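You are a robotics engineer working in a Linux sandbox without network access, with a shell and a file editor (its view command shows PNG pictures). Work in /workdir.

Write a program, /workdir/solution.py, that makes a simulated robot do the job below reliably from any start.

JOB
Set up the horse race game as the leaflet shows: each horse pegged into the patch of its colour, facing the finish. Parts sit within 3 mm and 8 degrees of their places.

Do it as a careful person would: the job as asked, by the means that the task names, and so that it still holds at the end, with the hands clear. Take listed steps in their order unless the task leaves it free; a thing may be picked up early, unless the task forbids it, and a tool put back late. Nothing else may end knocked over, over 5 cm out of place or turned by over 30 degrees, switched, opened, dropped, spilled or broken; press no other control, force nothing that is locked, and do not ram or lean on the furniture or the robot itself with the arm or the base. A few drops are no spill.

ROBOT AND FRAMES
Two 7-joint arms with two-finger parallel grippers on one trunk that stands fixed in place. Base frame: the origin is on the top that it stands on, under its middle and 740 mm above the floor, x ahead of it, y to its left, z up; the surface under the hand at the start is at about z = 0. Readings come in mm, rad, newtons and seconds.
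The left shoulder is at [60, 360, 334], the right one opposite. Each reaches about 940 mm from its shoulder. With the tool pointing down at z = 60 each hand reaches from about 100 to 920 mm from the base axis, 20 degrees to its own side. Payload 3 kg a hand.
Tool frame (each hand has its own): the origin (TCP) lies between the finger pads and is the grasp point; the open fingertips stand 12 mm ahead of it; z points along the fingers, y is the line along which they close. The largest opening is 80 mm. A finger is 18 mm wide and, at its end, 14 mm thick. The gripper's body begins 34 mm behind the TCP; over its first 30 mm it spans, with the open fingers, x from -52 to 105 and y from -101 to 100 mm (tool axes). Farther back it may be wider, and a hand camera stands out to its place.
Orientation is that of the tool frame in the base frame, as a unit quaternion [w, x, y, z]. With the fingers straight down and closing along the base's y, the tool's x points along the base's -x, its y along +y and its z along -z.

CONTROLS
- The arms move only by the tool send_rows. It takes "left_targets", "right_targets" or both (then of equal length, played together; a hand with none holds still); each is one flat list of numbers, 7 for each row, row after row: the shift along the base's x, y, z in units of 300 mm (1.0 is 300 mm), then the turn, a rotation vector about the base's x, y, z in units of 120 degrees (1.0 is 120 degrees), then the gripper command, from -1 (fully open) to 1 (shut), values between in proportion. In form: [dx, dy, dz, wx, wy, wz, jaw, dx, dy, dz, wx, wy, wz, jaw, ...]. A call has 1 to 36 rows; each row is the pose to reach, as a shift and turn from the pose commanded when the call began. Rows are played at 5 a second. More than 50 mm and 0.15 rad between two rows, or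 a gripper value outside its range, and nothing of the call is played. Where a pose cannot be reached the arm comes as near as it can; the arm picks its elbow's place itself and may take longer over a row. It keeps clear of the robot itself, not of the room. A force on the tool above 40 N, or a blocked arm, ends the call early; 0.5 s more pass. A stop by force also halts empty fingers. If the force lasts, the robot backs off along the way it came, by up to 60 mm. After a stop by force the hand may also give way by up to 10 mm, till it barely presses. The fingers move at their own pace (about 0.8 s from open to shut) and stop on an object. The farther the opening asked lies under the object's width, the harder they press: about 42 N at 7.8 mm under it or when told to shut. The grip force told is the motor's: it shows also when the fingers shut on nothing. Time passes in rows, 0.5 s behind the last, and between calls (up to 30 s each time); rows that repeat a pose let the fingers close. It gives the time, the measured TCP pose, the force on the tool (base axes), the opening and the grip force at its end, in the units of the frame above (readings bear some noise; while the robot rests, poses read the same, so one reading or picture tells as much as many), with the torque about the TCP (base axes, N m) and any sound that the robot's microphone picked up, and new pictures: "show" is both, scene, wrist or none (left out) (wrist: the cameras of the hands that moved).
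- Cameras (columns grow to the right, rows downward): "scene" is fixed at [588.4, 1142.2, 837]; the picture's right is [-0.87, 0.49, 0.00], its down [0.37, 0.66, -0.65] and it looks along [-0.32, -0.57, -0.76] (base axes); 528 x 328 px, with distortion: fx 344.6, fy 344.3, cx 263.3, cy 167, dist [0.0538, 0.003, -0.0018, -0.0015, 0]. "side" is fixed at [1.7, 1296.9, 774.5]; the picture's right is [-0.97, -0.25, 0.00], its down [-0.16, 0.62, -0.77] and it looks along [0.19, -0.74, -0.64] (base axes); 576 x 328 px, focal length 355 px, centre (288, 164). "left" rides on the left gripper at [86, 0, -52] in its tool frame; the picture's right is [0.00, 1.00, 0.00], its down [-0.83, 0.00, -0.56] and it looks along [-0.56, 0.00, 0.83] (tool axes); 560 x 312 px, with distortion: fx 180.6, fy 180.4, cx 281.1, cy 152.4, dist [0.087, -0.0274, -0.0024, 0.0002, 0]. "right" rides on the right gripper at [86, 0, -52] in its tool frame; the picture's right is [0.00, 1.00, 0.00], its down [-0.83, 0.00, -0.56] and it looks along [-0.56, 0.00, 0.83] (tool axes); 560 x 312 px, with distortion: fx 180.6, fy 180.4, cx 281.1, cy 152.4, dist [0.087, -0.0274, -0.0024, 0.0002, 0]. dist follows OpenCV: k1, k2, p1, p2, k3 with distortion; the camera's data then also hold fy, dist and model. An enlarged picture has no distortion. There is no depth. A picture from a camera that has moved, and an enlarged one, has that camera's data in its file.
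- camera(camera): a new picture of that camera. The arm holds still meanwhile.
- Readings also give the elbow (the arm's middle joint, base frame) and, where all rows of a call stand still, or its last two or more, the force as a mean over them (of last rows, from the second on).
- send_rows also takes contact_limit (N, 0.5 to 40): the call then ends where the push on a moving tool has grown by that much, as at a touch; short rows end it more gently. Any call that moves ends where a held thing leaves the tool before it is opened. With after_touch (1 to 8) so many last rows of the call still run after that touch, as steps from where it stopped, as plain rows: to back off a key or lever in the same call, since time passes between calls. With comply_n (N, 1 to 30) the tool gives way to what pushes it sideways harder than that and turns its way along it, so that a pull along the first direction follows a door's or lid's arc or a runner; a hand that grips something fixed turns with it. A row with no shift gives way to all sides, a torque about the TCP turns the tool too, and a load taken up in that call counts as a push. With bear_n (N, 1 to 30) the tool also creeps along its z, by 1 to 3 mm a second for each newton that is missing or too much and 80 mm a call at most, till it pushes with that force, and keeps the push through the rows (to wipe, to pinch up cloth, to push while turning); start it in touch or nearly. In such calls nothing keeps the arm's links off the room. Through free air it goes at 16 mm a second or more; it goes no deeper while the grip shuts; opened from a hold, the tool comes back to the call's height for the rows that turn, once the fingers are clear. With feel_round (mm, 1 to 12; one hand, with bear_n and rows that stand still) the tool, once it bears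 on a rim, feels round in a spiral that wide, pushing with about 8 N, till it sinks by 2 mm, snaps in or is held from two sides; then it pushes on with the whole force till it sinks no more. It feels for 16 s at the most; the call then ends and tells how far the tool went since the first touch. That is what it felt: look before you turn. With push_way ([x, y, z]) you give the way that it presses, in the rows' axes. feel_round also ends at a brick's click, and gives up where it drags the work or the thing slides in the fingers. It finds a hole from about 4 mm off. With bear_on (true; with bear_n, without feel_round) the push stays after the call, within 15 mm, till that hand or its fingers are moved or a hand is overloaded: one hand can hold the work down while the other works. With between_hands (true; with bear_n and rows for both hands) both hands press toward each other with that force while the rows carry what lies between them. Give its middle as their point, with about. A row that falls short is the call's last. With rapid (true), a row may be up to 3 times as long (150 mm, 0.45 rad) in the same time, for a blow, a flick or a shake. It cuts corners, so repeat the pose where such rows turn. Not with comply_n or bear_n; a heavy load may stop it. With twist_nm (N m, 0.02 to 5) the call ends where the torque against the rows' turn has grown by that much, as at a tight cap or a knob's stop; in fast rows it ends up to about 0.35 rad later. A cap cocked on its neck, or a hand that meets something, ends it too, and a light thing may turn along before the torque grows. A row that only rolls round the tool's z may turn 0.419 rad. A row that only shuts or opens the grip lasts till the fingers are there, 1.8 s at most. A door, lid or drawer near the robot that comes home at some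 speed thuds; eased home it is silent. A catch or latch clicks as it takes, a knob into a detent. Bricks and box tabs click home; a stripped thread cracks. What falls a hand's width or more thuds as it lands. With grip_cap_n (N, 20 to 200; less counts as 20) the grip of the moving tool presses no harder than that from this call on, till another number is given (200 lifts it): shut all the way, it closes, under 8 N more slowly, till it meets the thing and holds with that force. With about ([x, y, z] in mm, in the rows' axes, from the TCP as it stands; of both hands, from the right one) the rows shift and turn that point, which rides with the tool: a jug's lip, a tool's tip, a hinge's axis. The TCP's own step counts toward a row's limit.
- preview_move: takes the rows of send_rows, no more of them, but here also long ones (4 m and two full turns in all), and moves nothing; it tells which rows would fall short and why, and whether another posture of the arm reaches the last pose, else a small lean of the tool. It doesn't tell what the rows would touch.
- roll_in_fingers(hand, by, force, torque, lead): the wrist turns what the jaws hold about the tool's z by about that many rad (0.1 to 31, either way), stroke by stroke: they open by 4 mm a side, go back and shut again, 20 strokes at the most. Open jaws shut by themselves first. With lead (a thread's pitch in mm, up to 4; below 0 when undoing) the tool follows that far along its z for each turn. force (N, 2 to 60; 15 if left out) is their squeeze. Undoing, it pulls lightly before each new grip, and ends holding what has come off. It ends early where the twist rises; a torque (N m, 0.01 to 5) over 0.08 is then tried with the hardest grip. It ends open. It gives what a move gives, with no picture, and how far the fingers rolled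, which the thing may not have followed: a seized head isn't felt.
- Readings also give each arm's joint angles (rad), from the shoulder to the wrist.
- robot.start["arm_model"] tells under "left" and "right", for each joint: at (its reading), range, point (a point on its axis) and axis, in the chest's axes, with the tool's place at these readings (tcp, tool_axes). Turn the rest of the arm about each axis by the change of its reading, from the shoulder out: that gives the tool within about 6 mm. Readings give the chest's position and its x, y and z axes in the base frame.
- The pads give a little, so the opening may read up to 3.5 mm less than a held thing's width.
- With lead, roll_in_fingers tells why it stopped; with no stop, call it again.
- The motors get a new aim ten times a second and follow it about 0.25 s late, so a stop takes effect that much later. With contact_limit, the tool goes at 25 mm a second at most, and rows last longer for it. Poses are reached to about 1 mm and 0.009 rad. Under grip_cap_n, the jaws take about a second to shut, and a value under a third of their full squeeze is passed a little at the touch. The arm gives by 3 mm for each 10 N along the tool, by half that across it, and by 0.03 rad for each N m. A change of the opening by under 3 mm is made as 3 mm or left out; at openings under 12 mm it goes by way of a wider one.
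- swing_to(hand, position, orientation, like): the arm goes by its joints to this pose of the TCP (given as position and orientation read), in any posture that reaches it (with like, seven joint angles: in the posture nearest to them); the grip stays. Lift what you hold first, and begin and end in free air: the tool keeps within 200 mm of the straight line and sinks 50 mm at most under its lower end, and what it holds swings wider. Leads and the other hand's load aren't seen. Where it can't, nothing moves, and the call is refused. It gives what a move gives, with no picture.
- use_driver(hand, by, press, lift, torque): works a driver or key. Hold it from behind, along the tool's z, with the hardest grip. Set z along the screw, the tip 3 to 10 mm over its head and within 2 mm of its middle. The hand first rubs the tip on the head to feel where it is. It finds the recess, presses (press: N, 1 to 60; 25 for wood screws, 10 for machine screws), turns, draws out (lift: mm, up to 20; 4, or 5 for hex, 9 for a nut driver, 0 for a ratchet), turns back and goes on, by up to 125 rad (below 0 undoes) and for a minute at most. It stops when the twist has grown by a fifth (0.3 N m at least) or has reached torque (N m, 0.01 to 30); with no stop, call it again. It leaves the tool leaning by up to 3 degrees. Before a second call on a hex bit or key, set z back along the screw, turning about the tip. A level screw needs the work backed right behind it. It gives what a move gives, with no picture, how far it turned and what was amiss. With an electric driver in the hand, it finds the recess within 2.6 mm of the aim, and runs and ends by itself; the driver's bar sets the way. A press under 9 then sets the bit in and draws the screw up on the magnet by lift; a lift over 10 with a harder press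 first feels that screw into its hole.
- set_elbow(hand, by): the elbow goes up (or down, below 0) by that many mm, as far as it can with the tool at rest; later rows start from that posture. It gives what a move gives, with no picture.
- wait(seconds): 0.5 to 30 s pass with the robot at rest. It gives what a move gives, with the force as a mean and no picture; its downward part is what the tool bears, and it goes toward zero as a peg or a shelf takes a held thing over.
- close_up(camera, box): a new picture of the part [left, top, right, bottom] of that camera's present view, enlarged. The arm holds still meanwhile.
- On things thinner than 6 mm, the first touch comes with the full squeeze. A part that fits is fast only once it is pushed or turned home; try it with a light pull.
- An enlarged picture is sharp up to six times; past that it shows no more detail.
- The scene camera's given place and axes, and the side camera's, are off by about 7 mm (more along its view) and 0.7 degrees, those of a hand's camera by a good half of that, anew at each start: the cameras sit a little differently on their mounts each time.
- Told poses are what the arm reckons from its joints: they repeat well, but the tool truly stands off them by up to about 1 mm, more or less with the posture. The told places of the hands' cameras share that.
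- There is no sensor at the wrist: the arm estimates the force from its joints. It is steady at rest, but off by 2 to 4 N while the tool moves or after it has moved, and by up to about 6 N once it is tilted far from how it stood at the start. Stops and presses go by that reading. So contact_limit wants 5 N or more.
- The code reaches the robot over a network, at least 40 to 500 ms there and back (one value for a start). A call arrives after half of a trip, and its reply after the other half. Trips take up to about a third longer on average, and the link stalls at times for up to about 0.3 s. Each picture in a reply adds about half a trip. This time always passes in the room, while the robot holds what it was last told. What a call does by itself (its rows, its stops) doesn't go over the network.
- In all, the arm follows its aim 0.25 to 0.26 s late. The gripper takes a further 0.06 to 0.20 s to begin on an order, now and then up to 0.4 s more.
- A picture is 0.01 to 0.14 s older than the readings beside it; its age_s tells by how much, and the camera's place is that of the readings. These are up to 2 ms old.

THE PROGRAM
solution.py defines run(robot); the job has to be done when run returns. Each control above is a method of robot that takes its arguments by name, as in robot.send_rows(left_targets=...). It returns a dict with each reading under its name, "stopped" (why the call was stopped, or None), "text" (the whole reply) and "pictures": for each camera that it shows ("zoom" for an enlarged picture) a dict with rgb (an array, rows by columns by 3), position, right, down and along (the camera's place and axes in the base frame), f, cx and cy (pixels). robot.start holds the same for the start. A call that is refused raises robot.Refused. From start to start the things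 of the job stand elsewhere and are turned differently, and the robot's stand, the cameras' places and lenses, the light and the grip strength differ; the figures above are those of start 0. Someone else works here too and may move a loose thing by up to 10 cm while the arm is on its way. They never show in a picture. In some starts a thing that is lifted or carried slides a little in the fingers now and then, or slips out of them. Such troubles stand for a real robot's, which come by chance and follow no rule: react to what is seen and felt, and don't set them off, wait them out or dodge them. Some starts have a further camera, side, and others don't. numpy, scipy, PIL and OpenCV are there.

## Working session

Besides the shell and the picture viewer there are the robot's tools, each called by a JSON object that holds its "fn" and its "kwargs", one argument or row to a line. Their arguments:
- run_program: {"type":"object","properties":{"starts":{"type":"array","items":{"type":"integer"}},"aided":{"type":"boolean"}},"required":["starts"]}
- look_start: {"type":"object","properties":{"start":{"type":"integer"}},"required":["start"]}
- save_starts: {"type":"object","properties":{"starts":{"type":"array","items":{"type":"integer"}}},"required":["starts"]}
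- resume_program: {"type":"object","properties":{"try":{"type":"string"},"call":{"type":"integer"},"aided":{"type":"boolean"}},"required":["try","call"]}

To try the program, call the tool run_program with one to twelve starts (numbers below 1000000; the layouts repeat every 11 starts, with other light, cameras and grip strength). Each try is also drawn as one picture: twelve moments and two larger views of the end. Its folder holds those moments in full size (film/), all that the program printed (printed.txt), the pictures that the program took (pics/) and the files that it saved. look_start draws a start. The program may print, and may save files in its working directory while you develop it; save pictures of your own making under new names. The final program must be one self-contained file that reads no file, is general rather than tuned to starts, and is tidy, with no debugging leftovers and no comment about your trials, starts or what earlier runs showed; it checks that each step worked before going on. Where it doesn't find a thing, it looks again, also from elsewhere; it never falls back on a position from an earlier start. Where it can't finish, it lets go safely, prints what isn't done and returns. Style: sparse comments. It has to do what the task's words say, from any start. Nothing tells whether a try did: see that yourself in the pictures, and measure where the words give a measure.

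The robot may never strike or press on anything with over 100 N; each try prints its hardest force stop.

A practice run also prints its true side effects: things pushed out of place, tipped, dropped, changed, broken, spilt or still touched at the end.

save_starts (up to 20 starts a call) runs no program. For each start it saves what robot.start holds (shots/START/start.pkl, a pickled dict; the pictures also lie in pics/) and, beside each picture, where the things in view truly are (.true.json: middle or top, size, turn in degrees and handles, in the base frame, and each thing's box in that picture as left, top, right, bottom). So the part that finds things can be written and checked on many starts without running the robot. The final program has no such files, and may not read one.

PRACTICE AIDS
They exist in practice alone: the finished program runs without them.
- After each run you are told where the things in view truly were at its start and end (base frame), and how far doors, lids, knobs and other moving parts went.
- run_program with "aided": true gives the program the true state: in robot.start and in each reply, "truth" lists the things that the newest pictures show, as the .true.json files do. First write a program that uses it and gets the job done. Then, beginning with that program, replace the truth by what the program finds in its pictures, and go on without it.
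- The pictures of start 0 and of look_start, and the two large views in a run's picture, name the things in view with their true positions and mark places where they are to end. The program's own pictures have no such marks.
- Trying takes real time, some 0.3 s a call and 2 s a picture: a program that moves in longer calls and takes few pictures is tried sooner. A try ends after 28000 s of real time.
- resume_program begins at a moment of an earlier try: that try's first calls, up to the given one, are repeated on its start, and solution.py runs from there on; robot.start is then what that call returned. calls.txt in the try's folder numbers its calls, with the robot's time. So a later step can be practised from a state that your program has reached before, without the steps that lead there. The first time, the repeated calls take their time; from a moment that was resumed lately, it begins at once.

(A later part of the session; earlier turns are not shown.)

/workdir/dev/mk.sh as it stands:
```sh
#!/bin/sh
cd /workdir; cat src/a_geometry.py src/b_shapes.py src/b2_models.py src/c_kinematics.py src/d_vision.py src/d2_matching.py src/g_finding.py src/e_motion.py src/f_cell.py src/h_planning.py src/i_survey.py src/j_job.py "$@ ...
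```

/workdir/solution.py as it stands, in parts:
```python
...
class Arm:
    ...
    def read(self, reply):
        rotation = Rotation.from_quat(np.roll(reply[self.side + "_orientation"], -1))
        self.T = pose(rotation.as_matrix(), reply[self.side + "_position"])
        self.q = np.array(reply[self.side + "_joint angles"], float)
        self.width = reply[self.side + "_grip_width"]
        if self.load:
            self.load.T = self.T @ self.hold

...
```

```bash
cd /workdir; sh dev/mk.sh; rm -rf src_bak21; cp -r src src_bak21; cp solution.py dev/solution_069.py; grep -c DEV solution.py; awk 'length>132' solution.py | wc -l; python3 -c "import ast;ast.parse(open('solution.py').read())"; grep -n -E "REVIEW|heading|seat |tour|HALT|HUNT|INSERT|BUG|closed" runs/068_start1651/log.txt | sed -n '/REVIEW/,$p' | cut -c1-150; sed -n 40,62p runs/068_start1651/log.txt | cut -c1-170
```

```text
0
0
141: 233  480.4  112 REVIEW
142: 240  491.3  113 tour [array([398.2, 635.8, 377.6])]
144: 245  496.0  114 tour [array([328.4, 571.9, 355. ])]
147: 245  496.0  118     heading yellow horse 1 doubt 
148: 245  496.0  118     seat yellow horse True True 0.56 0.46 0.49 0.48 0.00 0.00 
149: 245  496.0  118     heading blue horse 1 doubt 
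150: 245  496.0  118     seat blue horse True True 0.43 0.36 0.38 0.43 0.00 0.00 
151: 245  496.0  118     heading red horse 1 doubt 
152: 245  496.0  118     seat red horse True True 0.50 0.40 0.36 0.46 0.00 0.00 
153: 245  496.0  118     heading black horse 1 doubt REVERSED
154: 245  496.0  118     seat black horse True False 0.44 0.22 0.26 0.24 0.44 0.59 
155: 245  496.0  118     heading orange horse 1  
156: 245  496.0  118     seat orange horse True True 0.48 0.29 0.33 0.30 0.48 0.32 
157: 245  496.0  119     heading purple horse 1 doubt 
158: 245  496.0  119     seat purple horse True True 0.54 0.36 0.34 0.34 0.00 0.00 
159: 248  505.3  119 tour [array([518.7, 437.6, 377.6])]
161: 248  505.3  119     heading yellow horse 2 doubt REVERSED
162: 248  505.3  119     seat yellow horse True False 0.49 0.36 0.37 0.36 0.41 0.58 
163: 248  505.3  120     seat blue horse False False 0.29 0.34 0.32 0.38 
164: 248  505.3  120     heading red horse 2 doubt 
165: 248  505.3  120     seat red horse True True 0.54 0.42 0.30 0.37 0.00 0.00 
166: 248  505.3  120     seat black horse False False 0.38 0.20 0.28 0.24 
167: 248  505.3  121     heading purple horse 2  
168: 248  505.3  121     seat purple horse True True 0.53 0.25 0.28 0.27 0.51 0.36 
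169: 251  510.4  121 tour [array([544.4, 178.4, 377.6])]
171: 251  510.4  122     heading yellow horse 3 doubt REVERSED
172: 251  510.4  122     seat yellow horse True False 0.47 0.32 0.38 0.31 0.41 0.60 
173: 251  510.4  122     seat blue horse False False 0.30 0.34 0.30 0.36 
174: 251  510.4  123     heading red horse 3  
175: 251  510.4  123     seat red horse True True 0.57 0.37 0.30 0.35 0.62 0.48 
176: 251  510.4  123     seat black horse False False 0.38 0.22 0.26 0.23 
178: 251  510.4  123 HUNT blue horse
179: 256  516.1  124 tour [array([544.5, 245.1, 377.3])]
180: 261  520.7  124 tour [array([458.8, 539.9, 355.2])]
181: 261  520.7  125     seat blue horse False False 0.35 0.30 0.31 0.33 
182: 261  520.7  126     seat black horse False False 0.41 0.20 0.24 0.19 
192: 269  569.5  174    closed True 10.0 10
209: 292  618.0  182    INSERT True -3.4 [-0.2 -3.5 -3.7]
210: 295  621.8  182     heading yellow horse 1 doubt 
211: 295  621.8  182     seat yellow horse True True 0.62 0.43 0.49 0.51 0.00 0.00 
217: 306  647.6  185    closed True 10.0 10
228: 316  660.7  187    INSERT True -0.2 [-0.1 -0.6 -0.3]
229: 319  664.3  187     heading blue horse 1 doubt 
230: 319  664.3  187     seat blue horse True True 0.73 0.48 0.55 0.38 0.00 0.00 
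236: 330  689.7  189    closed True 10.0 10
247: 341  717.3  191    INSERT True 0.2 [-1.3 -2.   0.1]
248: 344  720.8  191     heading black horse 1 doubt 
249: 344  720.8  191     seat black horse True True 0.56 0.36 0.45 0.31 0.00 0.00 
252: 344  720.8  191 REVIEW
253: 347  727.2  192 tour [array([458.4, 572.3, 355.7])]
255: 347  727.2  192     heading yellow horse 1  
256: 347  727.2  192     seat yellow horse True True 0.46 0.31 0.39 0.28 0.46 0.33 
257: 347  727.2  192     heading blue horse 1 doubt 
258: 347  727.2  192     seat blue horse True True 0.53 0.38 0.32 0.42 0.00 0.00 
259: 347  727.2  192     seat red horse True True 0.60 0.47 0.53 0.52 
260: 347  727.2  193     heading black horse 1  
261: 347  727.2  193     seat black horse True True 0.56 0.20 0.24 0.29 0.56 0.40 
262: 347  727.2  193     seat orange horse True True 0.58 0.23 0.24 0.30 
263: 347  727.2  193     seat purple horse True True 0.59 0.29 0.29 0.34 
264: 350  730.9  193 tour [array([526.8, 412.9, 354.8])]
266: 350  730.9  194     heading blue horse 2  
267: 350  730.9  194     seat blue horse True True 0.56 0.30 0.24 0.34 0.59 0.44 
274: 350  730.9  194 REVIEW
275: 353  734.0  194 tour [array([518.9, 437.9, 377.4])]
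277: 353  734.0  194     seat yellow horse True True 0.53 0.23 0.21 0.29 
278: 353  734.0  194     seat blue horse True True 0.57 0.52 0.28 0.35 
279: 353  734.0  195     seat red horse True True 0.57 0.51 0.34 0.33 
280: 353  734.0  195     seat black horse True True 0.49 0.23 0.24 0.24 
281: 353  734.0  195     seat orange horse True True 0.53 0.25 0.24 0.25 
282: 353  734.0  195     seat purple horse True True 0.54 0.22 0.21 0.22 
  96  205.2   77     seat yellow horse True True 0.57 0.56 0.57 0.59 0.00 0.00 
  96  205.2   77 ===  blue horse [-68.  54.   0.]
  96  205.2   77  plan blue horse [306.1 753.7  24.7] 1.7 [l c0.2 tilt15 roll-0 at[ 0.  0. 22.] w10+14] [l c1.4 tilt15 roll0 at[ 0.  0. 22.] w10+7]
  96  205.2   77   pick
 103  218.4   78     fit inspect horse 0.60 [-0.1 -0.7 -0.1  0.  -0.1 -0.1] yaw -60.6 tilt 0.1 
 103  218.4   78     fit inspect horse 0.51 [ 0.3 -1.2 -0.3  0.  -0.1 -0.4] yaw 119.4 tilt 0.1 
 105  223.9   78    closed True 10.0 10
 107  225.3   78     gauge 0.66 0.66 0.66 0.70 0.70 0.66 0.66 0.66 n8 0.70  [-0.4 -0.3  0.3] [ 0.1  0.1 -0.2] tilt 0.1 
 107  225.3   78  plan blue horse [307.2 752.1  85. ] 1.4 [l c1.4 tilt15 roll0 at[-0.  0. 22.] w11+7]
 107  225.3   78   place
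 112  232.8   81     gauge 0.50 0.53 0.61 0.64 0.66 0.53 0.53 0.53 n68 0.68 SLID [-3.  -0.2  5.7] [-0.2  5.3 -0.3] tilt 5.2 
 112  232.8   81     fit aim board 0.50 [-0.2  0.  -1.   0.1 -0.1  0. ] yaw -89.9 tilt 0.1 
 113  237.1   81  plan blue horse [414.  338.9  95.4] 1.9 [l c1.9 tilt20 roll-0 at[-7.  0. 26.] w11+7]
 113  237.1   81   place
 116  238.4   81     gauge 0.61 0.62 0.62 0.62 0.61 0.62 0.62 0.61 n8 0.62  [-0.2  0.   0.1] [-0.3 -0.1  0. ] tilt 0.4 
 116  238.4   81     fit aim board 0.52 [-0.4 -0.3 -1.1  0.1 -0.1  0. ] yaw -89.9 tilt 0.1 
 118  242.4   81     gauge 0.61 0.66 0.63 0.65 0.61 0.65 0.63 0.66 n8 0.66  [-0.3  0.1  0.2] [-0.2 -0.2 -0. ] tilt 0.3 
 118  242.4   81     fit aim board 0.50 [ 0.1  0.3 -0.7  0.2 -0.2  0. ] yaw -89.9 tilt 0.2 
 119  245.2   81    rows l 7 [414.6 351.5  55.1] F [0.  0.3 1. ] w 10.0  the force on the tool changed by as much as was a
 121  262.6   82     gauge 0.60 0.53 0.55 0.61 0.60 0.57 0.51 n7 0.61  [ 0.5  0.1 -1. ] [-0.2 -0.   0.1] tilt 0.7 
 121  262.6   82    INSERT True 5.9 [1.5 1.1 5.7]
 124  266.6   82     heading blue horse 1 doubt 
 124  266.6   82     seat blue horse True True 0.58 0.37 0.46 0.56 0.00 0.00 
```

{"fn": "run_program", "kwargs": {
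  "starts": [1760,1761,1762,1763,1764,1765,1766,1767,1768,1769,1770]
}}

```text
start 1760: the program ran to its end; ended at 805 s after 475 calls; force stops 0; side effects: none; picture: runs/069_start1760/film.png
truly, at the start (base frame, mm): race track board middle [319.0, 469.0, 11.0], turned -92.0 degrees; red horse middle [503.0, 848.0, 25.0], turned -177.0 degrees; blue horse middle [320.0, 925.0, 25.0], turned -27.0 degrees; yellow horse middle [109.0, 737.0, 25.0], turned 20.0 degrees; purple horse middle [131.0, 869.0, 25.0], turned -136.0 degrees; orange horse middle [459.0, 687.0, 25.0], turned -16.0 degrees; black horse middle [57.0, 604.0, 25.0], turned -25.0 degrees; white fence middle [112.0, 222.0, 5.0], turned 52.0 degrees; white fence middle [79.0, 110.0, 20.0], turned 110.0 degrees; white fence middle [359.0, 203.0, 30.0], turned -90.0 degrees; white fence middle [122.0, 536.0, 20.0], turned 86.0 degrees; striped post middle [459.0, 251.0, 58.0], turned -90.0 degrees; striped post middle [459.0, 203.0, 58.0], turned -90.0 degrees; little gold cup middle [459.0, 155.0, 35.0], turned -90.0 degrees; finish beam middle [349.0, 103.0, 13.0], turned -95.0 degrees; vanilla ring donut middle [399.0, 14.0, 18.0], turned -82.0 degrees
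truly, at the end (base frame, mm): race track board middle [319.0, 468.0, 11.0], turned -92.0 degrees; red horse middle [413.0, 598.0, 37.0], turned -91.0 degrees; blue horse middle [374.0, 535.0, 37.0], turned -92.0 degrees; yellow horse middle [341.0, 599.0, 37.0], turned -92.0 degrees; purple horse middle [302.0, 536.0, 37.0], turned -91.0 degrees; orange horse middle [269.0, 602.0, 37.0], turned -91.0 degrees; black horse middle [230.0, 539.0, 37.0], turned -92.0 degrees; white fence middle [196.0, 448.0, 32.0], turned -92.0 degrees; white fence middle [200.0, 576.0, 32.0], turned 88.0 degrees; white fence middle [440.0, 441.0, 32.0], turned 88.0 degrees; white fence middle [444.0, 568.0, 32.0], turned -92.0 degrees; striped post middle [437.0, 348.0, 60.0], turned -92.0 degrees; striped post middle [194.0, 356.0, 60.0], turned 14.0 degrees; little gold cup middle [331.0, 310.0, 37.0], turned 14.0 degrees; finish beam middle [316.0, 352.0, 110.0], turned -92.0 degrees
The game is set up.

start 1761: the program ran to its end; ended at 775 s after 459 calls; force stops 0; side effects: none; picture: runs/069_start1761/film.png
truly, at the start (base frame, mm): race track board middle [361.0, 276.0, 11.0], turned -90.0 degrees; red horse middle [353.0, 211.0, 28.0], turned 156.0 degrees; blue horse middle [307.0, 754.0, 25.0], turned -60.0 degrees; yellow horse middle [467.0, 573.0, 25.0], turned 84.0 degrees; purple horse middle [162.0, 492.0, 25.0], turned -148.0 degrees; orange horse middle [464.0, 664.0, 25.0], turned 68.0 degrees; black horse middle [393.0, 682.0, 25.0], turned 173.0 degrees; white fence middle [216.0, -4.0, 30.0], turned -92.0 degrees; white fence middle [261.0, -5.0, 30.0], turned -92.0 degrees; white fence middle [123.0, -16.0, 20.0],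 turned 61.0 degrees; white fence middle [351.0, -9.0, 30.0], turned -92.0 degrees; striped post middle [408.0, 37.0, 58.0], turned -92.0 degrees; striped post middle [406.0, -11.0, 58.0], turned -92.0 degrees; little gold cup middle [547.0, 22.0, 25.0], turned 60.0 degrees; finish beam middle [347.0, -110.0, 13.0], turned -87.0 degrees; horse block middle [325.0, 580.0, 10.0], turned -90.0 degrees
truly, at the end (base frame, mm): race track board middle [359.0, 276.0, 11.0], turned -90.0 degrees; red horse middle [449.0, 408.0, 37.0], turned -89.0 degrees; blue horse middle [413.0, 344.0, 37.0], turned -90.0 degrees; yellow horse middle [377.0, 408.0, 37.0], turned -90.0 degrees; purple horse middle [342.0, 344.0, 37.0], turned -90.0 degrees; orange horse middle [305.0, 408.0, 37.0], turned -90.0 degrees; black horse middle [270.0, 344.0, 37.0], turned -90.0 degrees; white fence middle [237.0, 380.0, 32.0], turned 90.0 degrees; white fence middle [481.0, 252.0, 32.0], turned -90.0 degrees; white fence middle [237.0, 252.0, 32.0], turned -90.0 degrees; white fence middle [481.0, 380.0, 32.0], turned -90.0 degrees; striped post middle [481.0, 160.0, 60.0], turned -167.0 degrees; striped post middle [237.0, 160.0, 60.0], turned -92.0 degrees; little gold cup middle [377.0, 118.0, 37.0], turned 136.0 degrees; finish beam middle [360.0, 161.0, 110.0], turned 90.0 degrees
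The game is set up.

start 1762: the program ran to its end; ended at 775 s after 445 calls; force stops 0; side effects: none; picture: runs/069_start1762/film.png
truly, at the start (base frame, mm): race track board middle [335.0, 180.0, 11.0], turned -90.0 degrees; red horse middle [531.0, 466.0, 25.0], turned -77.0 degrees; blue horse middle [476.0, 602.0, 25.0], turned -172.0 degrees; yellow horse middle [100.0, 173.0, 25.0], turned -136.0 degrees; purple horse middle [111.0, 570.0, 25.0], turned 3.0 degrees; orange horse middle [469.0, 404.0, 25.0], turned -43.0 degrees; black horse middle [378.0, 653.0, 25.0], turned -178.0 degrees; white fence middle [217.0, -130.0, 30.0], turned -54.0 degrees; white fence middle [129.0, -130.0, 20.0], turned -99.0 degrees; white fence middle [316.0, -101.0, 30.0], turned -94.0 degrees; white fence middle [361.0, -104.0, 30.0], turned -94.0 degrees; striped post middle [419.0, -60.0, 58.0], turned -94.0 degrees; striped post middle [416.0, -108.0, 58.0], turned -94.0 degrees; little gold cup middle [501.0, -107.0, 12.0], turned 93.0 degrees; finish beam middle [332.0, -210.0, 13.0], turned -92.0 degrees; horse block middle [325.0, 480.0, 10.0], turned -90.0 degrees
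truly, at the end (base frame, mm): race track board middle [335.0, 181.0, 11.0], turned -90.0 degrees; red horse middle [425.0, 313.0, 37.0], turned -90.0 degrees; blue horse middle [389.0, 249.0, 37.0], turned -90.0 degrees; yellow horse middle [353.0, 313.0, 37.0], turned -90.0 degrees; purple horse middle [317.0, 249.0, 37.0], turned -90.0 degrees; orange horse middle [281.0, 313.0, 37.0], turned -91.0 degrees; black horse middle [245.0, 249.0, 37.0], turned -90.0 degrees; white fence middle [213.0, 157.0, 32.0], turned -90.0 degrees; white fence middle [213.0, 285.0, 32.0], turned 90.0 degrees; white fence middle [457.0, 157.0, 32.0], turned -90.0 degrees; white fence middle [457.0, 284.0, 32.0], turned -90.0 degrees; striped post middle [457.0, 64.0, 60.0], turned -79.0 degrees; striped post middle [213.0, 65.0, 60.0], turned -139.0 degrees; little gold cup middle [353.0, 23.0, 37.0], turned 8.0 degrees; finish beam middle [335.0, 65.0, 110.0], turned -90.0 degrees
The game is set up.

start 1763: the program ran to its end; ended at 594 s after 395 calls; force stops 0; side effects: none; picture: runs/069_start1763/film.png
truly, at the start (base frame, mm): race track board middle [333.0, 36.0, 11.0], turned -86.0 degrees; red horse middle [214.0, 465.0, 25.0], turned -81.0 degrees; blue horse middle [457.0, 277.0, 25.0], turned 90.0 degrees; yellow horse middle [279.0, 502.0, 25.0], turned 74.0 degrees; purple horse middle [59.0, 175.0, 25.0], turned 123.0 degrees; orange horse middle [500.0, 296.0, 25.0], turned -97.0 degrees; black horse middle [438.0, 504.0, 25.0], turned -158.0 degrees; white fence middle [225.0, -248.0, 30.0], turned -90.0 degrees; white fence middle [93.0, -128.0, 20.0], turned 95.0 degrees; white fence middle [315.0, -248.0, 30.0], turned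 -90.0 degrees; white fence middle [111.0, -207.0, 20.0], turned -1.0 degrees; striped post middle [415.0, -200.0, 58.0], turned -90.0 degrees; striped post middle [415.0, -248.0, 58.0], turned -90.0 degrees; little gold cup middle [516.0, -275.0, 25.0], turned 66.0 degrees; finish beam middle [357.0, -355.0, 13.0], turned -85.0 degrees; race game leaflet middle [615.0, 16.0, 133.0], turned -90.0 degrees
truly, at the end (base frame, mm): race track board middle [333.0, 36.0, 11.0], turned -86.0 degrees; red horse middle [413.0, 174.0, 37.0], turned -86.0 degrees; blue horse middle [382.0, 108.0, 37.0], turned -85.0 degrees; yellow horse middle [342.0, 169.0, 37.0], turned -86.0 degrees; purple horse middle [311.0, 103.0, 37.0], turned -86.0 degrees; orange horse middle [270.0, 165.0, 37.0], turned -86.0 degrees; black horse middle [238.0, 98.0, 37.0], turned -86.0 degrees; white fence middle [456.0, 21.0, 32.0], turned -86.0 degrees; white fence middle [204.0, 132.0, 32.0], turned -86.0 degrees; white fence middle [448.0, 148.0, 32.0], turned -86.0 degrees; white fence middle [213.0, 4.0, 32.0], turned -86.0 degrees; striped post middle [462.0, -71.0, 60.0], turned -131.0 degrees; striped post middle [219.0, -87.0, 60.0], turned 4.0 degrees; little gold cup middle [362.0, -120.0, 37.0], turned -66.0 degrees; finish beam middle [341.0, -79.0, 110.0], turned 94.0 degrees
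The game is set up.

start 1764: the program ran to its end; ended at 812 s after 523 calls; force stops 0; side effects: none; picture: runs/069_start1764/film.png
truly, at the start (base frame, mm): race track board middle [310.0, 385.0, 11.0], turned -91.0 degrees; red horse middle [527.0, 663.0, 25.0], turned -47.0 degrees; blue horse middle [157.0, 776.0, 25.0], turned -36.0 degrees; yellow horse middle [250.0, 637.0, 35.0], turned -90.0 degrees; purple horse middle [484.0, 814.0, 25.0], turned -153.0 degrees; orange horse middle [59.0, 637.0, 25.0], turned -143.0 degrees; black horse middle [377.0, 809.0, 25.0], turned 11.0 degrees; white fence middle [225.0, 102.0, 30.0], turned -90.0 degrees; white fence middle [270.0, 102.0, 30.0], turned -90.0 degrees; white fence middle [315.0, 102.0, 30.0], turned -90.0 degrees; white fence middle [549.0, 97.0, 20.0], turned 47.0 degrees; striped post middle [415.0, 150.0, 58.0], turned -90.0 degrees; striped post middle [415.0, 102.0, 58.0], turned -90.0 degrees; little gold cup middle [129.0, 180.0, 25.0], turned 147.0 degrees; finish beam middle [274.0, -6.0, 13.0], turned -89.0 degrees; vanilla ring donut middle [399.0, -86.0, 18.0], turned -82.0 degrees
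truly, at the end (base frame, mm): race track board middle [309.0, 385.0, 11.0], turned -91.0 degrees; red horse middle [401.0, 515.0, 37.0], turned -91.0 degrees; blue horse middle [364.0, 452.0, 37.0], turned -91.0 degrees; yellow horse middle [329.0, 517.0, 37.0], turned -91.0 degrees; purple horse middle [292.0, 454.0, 37.0], turned -91.0 degrees; orange horse middle [257.0, 518.0, 37.0], turned -91.0 degrees; black horse middle [220.0, 455.0, 37.0], turned -91.0 degrees; white fence middle [189.0, 492.0, 32.0], turned 89.0 degrees; white fence middle [186.0, 363.0, 32.0], turned -91.0 degrees; white fence middle [432.0, 487.0, 32.0], turned -91.0 degrees; white fence middle [430.0, 359.0, 32.0], turned -91.0 degrees; striped post middle [429.0, 267.0, 60.0], turned -76.0 degrees; striped post middle [185.0, 271.0, 60.0], turned -1.0 degrees; little gold cup middle [324.0, 227.0, 37.0], turned 102.0 degrees; finish beam middle [307.0, 269.0, 110.0], turned -91.0 degrees
Setback: the fence is not down
The game is set up.

start 1765: the program ran to its end; ended at 770 s after 449 calls; force stops 1, the hardest at 40 N; side effects: none; picture: runs/069_start1765/film.png
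truly, at the start (base frame, mm): race track board middle [343.0, 383.0, 11.0], turned -89.0 degrees; red horse middle [83.0, 662.0, 25.0], turned -25.0 degrees; blue horse middle [512.0, 700.0, 25.0], turned 83.0 degrees; yellow horse middle [460.0, 628.0, 25.0], turned 163.0 degrees; purple horse middle [182.0, 675.0, 6.0], turned 164.0 degrees; orange horse middle [63.0, 496.0, 25.0], turned -127.0 degrees; black horse middle [353.0, 827.0, 25.0], turned -46.0 degrees; white fence middle [216.0, 72.0, 30.0], turned 125.0 degrees; white fence middle [270.0, 102.0, 30.0], turned -90.0 degrees; white fence middle [328.0, 179.0, 20.0], turned -179.0 degrees; white fence middle [360.0, 102.0, 30.0], turned -90.0 degrees; striped post middle [415.0, 150.0, 58.0], turned -90.0 degrees; striped post middle [415.0, 102.0, 58.0], turned -90.0 degrees; little gold cup middle [519.0, 115.0, 25.0], turned -154.0 degrees; finish beam middle [271.0, -6.0, 13.0], turned -89.0 degrees; race game leaflet middle [615.0, 409.0, 133.0], turned -90.0 degrees
truly, at the end (base frame, mm): race track board middle [344.0, 378.0, 11.0], turned -88.0 degrees; red horse middle [429.0, 514.0, 37.0], turned -88.0 degrees; blue horse middle [395.0, 448.0, 37.0], turned -87.0 degrees; yellow horse middle [358.0, 511.0, 37.0], turned -88.0 degrees; purple horse middle [323.0, 445.0, 37.0], turned -89.0 degrees; orange horse middle [286.0, 509.0, 37.0], turned -88.0 degrees; black horse middle [252.0, 444.0, 37.0], turned -88.0 degrees; white fence middle [222.0, 350.0, 32.0], turned 92.0 degrees; white fence middle [218.0, 479.0, 32.0], turned 92.0 degrees; white fence middle [462.0, 487.0, 32.0], turned -88.0 degrees; white fence middle [466.0, 359.0, 32.0], turned 92.0 degrees; striped post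 middle [469.0, 266.0, 60.0], turned 106.0 degrees; striped post middle [226.0, 259.0, 60.0], turned -44.0 degrees; little gold cup middle [367.0, 221.0, 37.0], turned -108.0 degrees; finish beam middle [348.0, 263.0, 110.0], turned -88.0 degrees
The game is set up.

start 1766: the program ran to its end; ended at 850 s after 475 calls; force stops 0; side effects: none; picture: runs/069_start1766/film.png
truly, at the start (base frame, mm): race track board middle [325.0, 272.0, 11.0], turned -91.0 degrees; red horse middle [330.0, 749.0, 25.0], turned 58.0 degrees; blue horse middle [512.0, 582.0, 25.0], turned 6.0 degrees; yellow horse middle [218.0, 723.0, 25.0], turned 168.0 degrees; purple horse middle [78.0, 539.0, 25.0], turned 92.0 degrees; orange horse middle [169.0, 498.0, 25.0], turned -139.0 degrees; black horse middle [519.0, 642.0, 25.0], turned 111.0 degrees; white fence middle [72.0, 194.0, 20.0], turned -38.0 degrees; white fence middle [117.0, 28.0, 20.0], turned 41.0 degrees; white fence middle [322.0, -10.0, 30.0], turned -88.0 degrees; white fence middle [367.0, -8.0, 30.0], turned -88.0 degrees; striped post middle [420.0, 42.0, 58.0], turned -88.0 degrees; striped post middle [422.0, -6.0, 58.0], turned -88.0 degrees; little gold cup middle [72.0, -72.0, 25.0], turned -29.0 degrees; finish beam middle [466.0, -113.0, 13.0], turned 91.0 degrees; fence block middle [332.0, -10.0, 10.0], turned -88.0 degrees
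truly, at the end (base frame, mm): race track board middle [325.0, 272.0, 11.0], turned -91.0 degrees; red horse middle [418.0, 403.0, 37.0], turned -91.0 degrees; blue horse middle [380.0, 339.0, 37.0], turned -91.0 degrees; yellow horse middle [346.0, 404.0, 37.0], turned -91.0 degrees; purple horse middle [309.0, 341.0, 37.0], turned -91.0 degrees; orange horse middle [274.0, 405.0, 37.0], turned -91.0 degrees; black horse middle [237.0, 343.0, 37.0], turned -92.0 degrees; white fence middle [206.0, 379.0, 32.0], turned 89.0 degrees; white fence middle [203.0, 251.0, 32.0], turned -91.0 degrees; white fence middle [447.0, 246.0, 32.0], turned 89.0 degrees; white fence middle [449.0, 374.0, 32.0], turned -91.0 degrees; striped post middle [445.0, 154.0, 60.0], turned -44.0 degrees; striped post middle [201.0, 159.0, 60.0], turned 45.0 degrees; little gold cup middle [340.0, 114.0, 37.0], turned 30.0 degrees; finish beam middle [324.0, 157.0, 110.0], turned -92.0 degrees
Setback: the blue horse slipped out
The game is set up.

start 1767: the program ran to its end; ended at 1688 s after 791 calls; force stops 0; side effects: none; picture: runs/069_start1767/film.png
truly, at the start (base frame, mm): race track board middle [335.0, 380.0, 11.0], turned -90.0 degrees; red horse middle [480.0, 681.0, 25.0], turned -138.0 degrees; blue horse middle [124.0, 643.0, 25.0], turned 101.0 degrees; yellow horse middle [471.0, 625.0, 25.0], turned -10.0 degrees; purple horse middle [135.0, 491.0, 25.0], turned -30.0 degrees; orange horse middle [400.0, 637.0, 35.0], turned -90.0 degrees; black horse middle [178.0, 647.0, 6.0], turned 148.0 degrees; white fence middle [240.0, 117.0, 30.0], turned -96.0 degrees; white fence middle [285.0, 112.0, 30.0], turned -96.0 degrees; white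 fence middle [111.0, 142.0, 20.0], turned 42.0 degrees; white fence middle [375.0, 103.0, 30.0], turned -96.0 degrees; striped post middle [434.0, 146.0, 58.0], turned -96.0 degrees; striped post middle [430.0, 98.0, 58.0], turned -96.0 degrees; little gold cup middle [516.0, 105.0, 25.0], turned 85.0 degrees; finish beam middle [335.0, -4.0, 13.0], turned -90.0 degrees; horse block middle [325.0, 680.0, 10.0], turned -90.0 degrees
truly, at the end (base frame, mm): race track board middle [335.0, 380.0, 11.0], turned -90.0 degrees; red horse middle [426.0, 512.0, 37.0], turned -90.0 degrees; blue horse middle [389.0, 449.0, 37.0], turned -90.0 degrees; yellow horse middle [353.0, 513.0, 37.0], turned -90.0 degrees; purple horse middle [317.0, 448.0, 37.0], turned -90.0 degrees; orange horse middle [282.0, 513.0, 37.0], turned -90.0 degrees; black horse middle [245.0, 448.0, 37.0], turned -91.0 degrees; white fence middle [214.0, 484.0, 32.0], turned 90.0 degrees; white fence middle [457.0, 356.0, 32.0], turned 90.0 degrees; white fence middle [160.0, 391.0, 5.0], turned 110.0 degrees; white fence middle [457.0, 484.0, 32.0], turned 90.0 degrees; striped post middle [457.0, 264.0, 60.0], turned 99.0 degrees; striped post middle [213.0, 265.0, 60.0], turned -49.0 degrees; little gold cup middle [353.0, 222.0, 37.0], turned 174.0 degrees; finish beam middle [335.0, 265.0, 110.0], turned -90.0 degrees
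Setback: the black horse did not go in
Setback: the right arm has no way there
Setback: the right arm has no way there
Setback: the fence is not down
Setback: there is no way to bring the fence to its place
Setback: there is no way to bring the fence to its place
Setback: there is no way to bring the fence to its place
Setback: there is no way to bring the fence to its place
Setback: there is no way to bring the fence to its place
Setback: there is no way to bring the fence to its place
Setback: there is no way to bring the fence to its place
Setback: there is no way to bring the fence to its place
Setback: there is no way to bring the fence to its place
Setback: there is no way to bring the fence to its place
Setback: there is no way to bring the fence to its place
Setback: there is no way to bring the fence to its place
Setback: there is no way to bring the fence to its place
Setback: there is no way to bring the fence to its place
Setback: there is no way to bring the fence to its place
Not set up: fence

start 1768: the program ran to its end; ended at 790 s after 476 calls; force stops 0; side effects: none; picture: runs/069_start1768/film.png
truly, at the start (base frame, mm): race track board middle [341.0, -512.0, 11.0], turned -92.0 degrees; red horse middle [325.0, -263.0, 35.0], turned -90.0 degrees; blue horse middle [475.0, -77.0, 25.0], turned -66.0 degrees; yellow horse middle [137.0, -238.0, 25.0], turned 24.0 degrees; purple horse middle [138.0, -473.0, 25.0], turned -153.0 degrees; orange horse middle [206.0, -82.0, 25.0], turned -10.0 degrees; black horse middle [544.0, -174.0, 25.0], turned -173.0 degrees; white fence middle [225.0, -798.0, 30.0], turned -90.0 degrees; white fence middle [270.0, -798.0, 30.0], turned -90.0 degrees; white fence middle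 [116.0, -595.0, 20.0], turned -84.0 degrees; white fence middle [130.0, -774.0, 20.0], turned 31.0 degrees; striped post middle [415.0, -750.0, 58.0], turned -90.0 degrees; striped post middle [415.0, -798.0, 58.0], turned -90.0 degrees; little gold cup middle [469.0, -748.0, 25.0], turned -119.0 degrees; finish beam middle [375.0, -908.0, 13.0], turned -89.0 degrees; fence block middle [325.0, -798.0, 10.0], turned -90.0 degrees
truly, at the end (base frame, mm): race track board middle [341.0, -510.0, 11.0], turned -92.0 degrees; red horse middle [435.0, -381.0, 37.0], turned -92.0 degrees; blue horse middle [397.0, -444.0, 37.0], turned -92.0 degrees; yellow horse middle [363.0, -379.0, 37.0], turned -92.0 degrees; purple horse middle [325.0, -442.0, 37.0], turned -93.0 degrees; orange horse middle [291.0, -376.0, 37.0], turned -92.0 degrees; black horse middle [253.0, -440.0, 37.0], turned -92.0 degrees; white fence middle [462.0, -538.0, 32.0], turned -92.0 degrees; white fence middle [218.0, -531.0, 32.0], turned 88.0 degrees; white fence middle [466.0, -410.0, 32.0], turned -92.0 degrees; white fence middle [222.0, -403.0, 32.0], turned 88.0 degrees; striped post middle [460.0, -630.0, 60.0], turned 14.0 degrees; striped post middle [216.0, -623.0, 60.0], turned 75.0 degrees; little gold cup middle [354.0, -668.0, 37.0], turned 148.0 degrees; finish beam middle [337.0, -627.0, 110.0], turned -92.0 degrees
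Setback: the fence slipped out
Setback: the left arm has no way there
The game is set up.

start 1769: the program ran to its end; ended at 731 s after 459 calls; force stops 0; side effects: none; picture: runs/069_start1769/film.png
truly, at the start (base frame, mm): race track board middle [339.0, 478.0, 11.0], turned -93.0 degrees; red horse middle [150.0, 493.0, 25.0], turned 53.0 degrees; blue horse middle [301.0, 939.0, 25.0], turned -119.0 degrees; yellow horse middle [130.0, 828.0, 25.0], turned -157.0 degrees; purple horse middle [93.0, 645.0, 25.0], turned -3.0 degrees; orange horse middle [466.0, 715.0, 25.0], turned 111.0 degrees; black horse middle [554.0, 812.0, 25.0], turned 54.0 degrees; white fence middle [225.0, 202.0, 30.0], turned -90.0 degrees; white fence middle [270.0, 202.0, 30.0], turned -90.0 degrees; white fence middle [566.0, 179.0, 20.0], turned -141.0 degrees; white fence middle [360.0, 202.0, 30.0], turned -90.0 degrees; striped post middle [415.0, 250.0, 58.0], turned -90.0 degrees; striped post middle [415.0, 202.0, 58.0], turned -90.0 degrees; little gold cup middle [119.0, 229.0, 25.0], turned 120.0 degrees; finish beam middle [389.0, 87.0, 13.0], turned -88.0 degrees; vanilla ring donut middle [399.0, 14.0, 18.0], turned -82.0 degrees
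truly, at the end (base frame, mm): race track board middle [339.0, 476.0, 11.0], turned -93.0 degrees; red horse middle [434.0, 604.0, 37.0], turned -93.0 degrees; blue horse middle [396.0, 542.0, 37.0], turned -92.0 degrees; yellow horse middle [363.0, 607.0, 37.0], turned -92.0 degrees; purple horse middle [324.0, 545.0, 37.0], turned -93.0 degrees; orange horse middle [291.0, 610.0, 37.0], turned -92.0 degrees; black horse middle [252.0, 548.0, 37.0], turned -93.0 degrees; white fence middle [222.0, 586.0, 32.0], turned 88.0 degrees; white fence middle [215.0, 457.0, 32.0], turned 87.0 degrees; white fence middle [459.0, 446.0, 32.0], turned -93.0 degrees; white fence middle [465.0, 575.0, 32.0], turned -93.0 degrees; striped post middle [455.0, 354.0, 60.0], turned -93.0 degrees; striped post middle [212.0, 365.0, 60.0], turned -4.0 degrees; little gold cup middle [350.0, 317.0, 37.0], turned 102.0 degrees; finish beam middle [334.0, 360.0, 110.0], turned -92.0 degrees
Setback: the yellow horse slipped out
The game is set up.

start 1770: the program ran to its end; ended at 727 s after 430 calls; force stops 0; side effects: none; picture: runs/069_start1770/film.png
truly, at the start (base frame, mm): race track board middle [318.0, -27.0, 11.0], turned -90.0 degrees; red horse middle [83.0, 177.0, 25.0], turned 109.0 degrees; blue horse middle [475.0, 347.0, 25.0], turned -62.0 degrees; yellow horse middle [135.0, 166.0, 25.0], turned 102.0 degrees; purple horse middle [299.0, 317.0, 35.0], turned -90.0 degrees; orange horse middle [374.0, 231.0, 35.0], turned -90.0 degrees; black horse middle [302.0, 410.0, 25.0], turned 33.0 degrees; white fence middle [225.0, -298.0, 30.0], turned -90.0 degrees; white fence middle [80.0, -191.0, 20.0], turned 100.0 degrees;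 white fence middle [315.0, -298.0, 30.0], turned -90.0 degrees; white fence middle [577.0, -256.0, 20.0], turned -125.0 degrees; striped post middle [415.0, -250.0, 58.0], turned -90.0 degrees; striped post middle [415.0, -298.0, 58.0], turned -90.0 degrees; little gold cup middle [492.0, -331.0, 11.0], turned 77.0 degrees; finish beam middle [273.0, -408.0, 13.0], turned -94.0 degrees; race game leaflet middle [605.0, 28.0, 133.0], turned -92.0 degrees
truly, at the end (base frame, mm): race track board middle [315.0, -32.0, 11.0], turned -90.0 degrees; red horse middle [406.0, 100.0, 37.0], turned -91.0 degrees; blue horse middle [370.0, 36.0, 37.0], turned -90.0 degrees; yellow horse middle [334.0, 100.0, 37.0], turned -90.0 degrees; purple horse middle [298.0, 36.0, 37.0], turned -90.0 degrees; orange horse middle [262.0, 101.0, 37.0], turned -91.0 degrees; black horse middle [226.0, 37.0, 37.0], turned -90.0 degrees; white fence middle [194.0, -55.0, 32.0], turned 90.0 degrees; white fence middle [194.0, 72.0, 32.0], turned 90.0 degrees; white fence middle [437.0, -56.0, 32.0], turned 90.0 degrees; white fence middle [438.0, 72.0, 32.0], turned -90.0 degrees; striped post middle [437.0, -148.0, 60.0], turned 180.0 degrees; striped post middle [193.0, -147.0, 60.0], turned -120.0 degrees; little gold cup middle [332.0, -190.0, 37.0], turned -91.0 degrees; finish beam middle [316.0, -147.0, 110.0], turned -90.0 degrees; chocolate ring donut middle [241.0, -644.0, 18.0], turned 169.0 degrees
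The game is set up.
```

```bash
cd /workdir; cmp solution.py dev/solution_069.py && cmp solution.py runs/069_start1770/solution.py && echo "solution.py is the swept build"
cat > /tmp/chk.py <<'EOF'
import numpy as np
# true end poses as told by the run: board; red, blue, yellow, purple, orange, black; fences; posts; cup; beam
E={
1760:[(319,468,11,-92),(413,598,37,-91),(374,535,37,-92),(341,599,37,-92),(302,536,37,-91),(269,602,37,-91),(230,539,37,-92),(196,448,32,-92),(200,576,32,88),(440,441,32,88),(444,568,32,-92),(437,348,60,0),(194,356,60,0),(331,310,37,0),(316,352,110,-92)],
1761:[(359,276,11,-90),(449,408,37,-89),(413,344,37,-90),(377,408,37,-90),(342,344,37,-90),(305,408,37,-90),(270,344,37,-90),(237,380,32,90),(481,252,32,-90),(237,252,32,-90),(481,380,32,-90),(481,160,60,0),(237,160,60,0),(377,118,37,0),(360,161,110,90)],
1762:[(335,181,11,-90),(425,313,37,-90),(389,249,37,-90),(353,313,37,-90),(317,249,37,-90),(281,313,37,-91),(245,249,37,-90),(213,157,32,-90),(213,285,32,90),(457,157,32,-90),(457,284,32,-90),(457,64,60,0),(213,65,60,0),(353,23,37,0),(335,65,110,-90)],
1763:[(333,36,11,-86),(413,174,37,-86),(382,108,37,-85),(342,169,37,-86),(311,103,37,-86),(270,165,37,-86),(238,98,37,-86),(456,21,32,-86),(204,132,32,-86),(448,148,32,-86),(213,4,32,-86),(462,-71,60,0),(219,-87,60,0),(362,-120,37,0),(341,-79,110,94)],
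1764:[(309,385,11,-91),(401,515,37,-91),(364,452,37,-91),(329,517,37,-91),(292,454,37,-91),(257,518,37,-91),(220,455,37,-91),(189,492,32,89),(186,363,32,-91),(432,487,32,-91),(430,359,32,-91),(429,267,60,0),(185,271,60,0),(324,227,37,0),(307,269,110,-91)],
1765:[(344,378,11,-88),(429,514,37,-88),(395,448,37,-87),(358,511,37,-88),(323,445,37,-89),(286,509,37,-88),(252,444,37,-88),(222,350,32,92),(218,479,32,92),(462,487,32,-88),(466,359,32,92),(469,266,60,0),(226,259,60,0),(367,221,37,0),(348,263,110,-88)],
1766:[(325,272,11,-91),(418,403,37,-91),(380,339,37,-91),(346,404,37,-91),(309,341,37,-91),(274,405,37,-91),(237,343,37,-92),(206,379,32,89),(203,251,32,-91),(447,246,32,89),(449,374,32,-91),(445,154,60,0),(201,159,60,0),(340,114,37,0),(324,157,110,-92)],
1767:[(335,380,11,-90),(426,512,37,-90),(389,449,37,-90),(353,513,37,-90),(317,448,37,-90),(282,513,37,-90),(245,448,37,-91),(214,484,32,90),(457,356,32,90),(160,391,5,110),(457,484,32,90),(457,264,60,0),(213,265,60,0),(353,222,37,0),(335,265,110,-90)],
1768:[(341,-510,11,-92),(435,-381,37,-92),(397,-444,37,-92),(363,-379,37,-92),(325,-442,37,-93),(291,-376,37,-92),(253,-440,37,-92),(462,-538,32,-92),(218,-531,32,88),(466,-410,32,-92),(222,-403,32,88),(460,-630,60,0),(216,-623,60,0),(354,-668,37,0),(337,-627,110,-92)],
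1769:[(339,476,11,-93),(434,604,37,-93),(396,542,37,-92),(363,607,37,-92),(324,545,37,-93),(291,610,37,-92),(252,548,37,-93),(222,586,32,88),(215,457,32,87),(459,446,32,-93),(465,575,32,-93),(455,354,60,0),(212,365,60,0),(350,317,37,0),(334,360,110,-92)],
1770:[(315,-32,11,-90),(406,100,37,-91),(370,36,37,-90),(334,100,37,-90),(298,36,37,-90),(262,101,37,-91),(226,37,37,-90),(194,-55,32,90),(194,72,32,90),(437,-56,32,90),(438,72,32,-90),(437,-148,60,0),(193,-147,60,0),(332,-190,37,0),(316,-147,110,-90)]}
F=[(x,y,32) for x in(-104,24) for y in(122,-122)]; P=[(116,122,60),(116,-122,60)]
G=[[(-132,90,37)],[(-68,54,37)],[(-132,18,37)],[(-68,-18,37)],[(-132,-54,37)],[(-68,-90,37)],F,F,F,F,P,P,[(158,18,37)],[(116,0,110)]]
for s,(b,*ps) in E.items():
    a=np.radians(b[3]); R=np.array([[np.cos(a),-np.sin(a),0],[np.sin(a),np.cos(a),0],[0,0,1]])
    d=[min(np.linalg.norm(R@g+[b[0],b[1],0]-p[:3]) for g in gs) for p,gs in zip(ps,G)]
    t=[abs((p[3]-b[3]+180)%360-180) for p in ps[:6]]+[abs((p[3]-b[3]+90)%180-90) for p in ps[6:10]+ps[13:]]
    print(s,f'worst {max(d):.1f} mm, {max(t)} deg')
EOF
python3 /tmp/chk.py; grep -n -E "open\(|pickle|DEV|truth|import " solution.py
```

```text
solution.py is the swept build
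1760 worst 1.6 mm, 1 deg
1761 worst 1.4 mm, 1 deg
1762 worst 1.0 mm, 1 deg
1763 worst 1.3 mm, 1 deg
1764 worst 0.9 mm, 0 deg
1765 worst 1.4 mm, 1 deg
1766 worst 1.6 mm, 1 deg
1767 worst 69.0 mm, 20 deg
1768 worst 1.6 mm, 1 deg
1769 worst 2.0 mm, 1 deg
1770 worst 1.4 mm, 1 deg
2:import functools
3:import heapq
4:import itertools
5:from collections import deque, namedtuple
7:import cv2
8:import numpy as np
9:from scipy.optimize import least_squares
10:from scipy.spatial.transform import Rotation
```

View /workdir/runs/069_start1767/film.png

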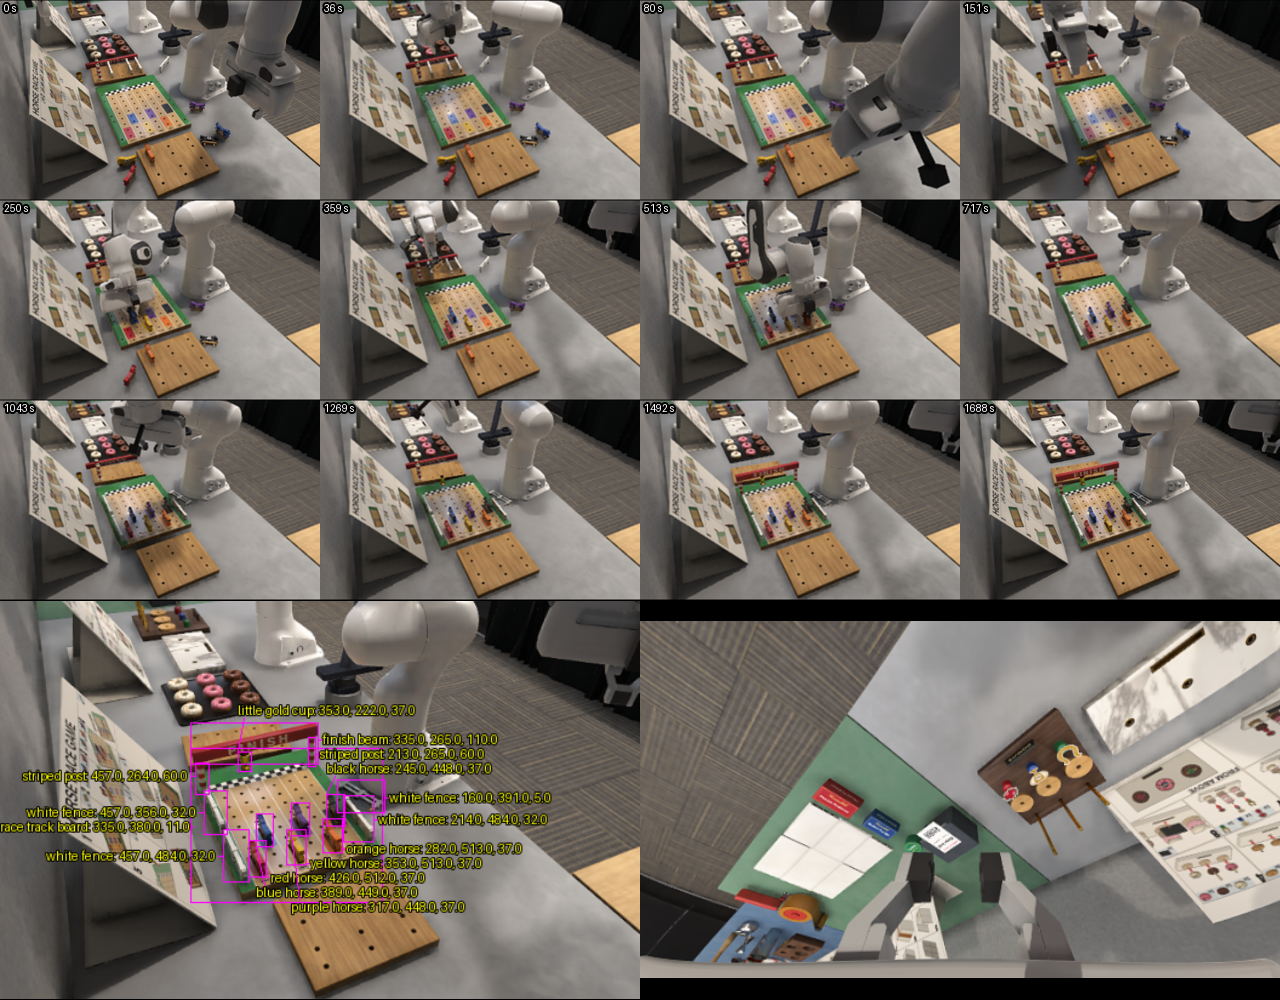

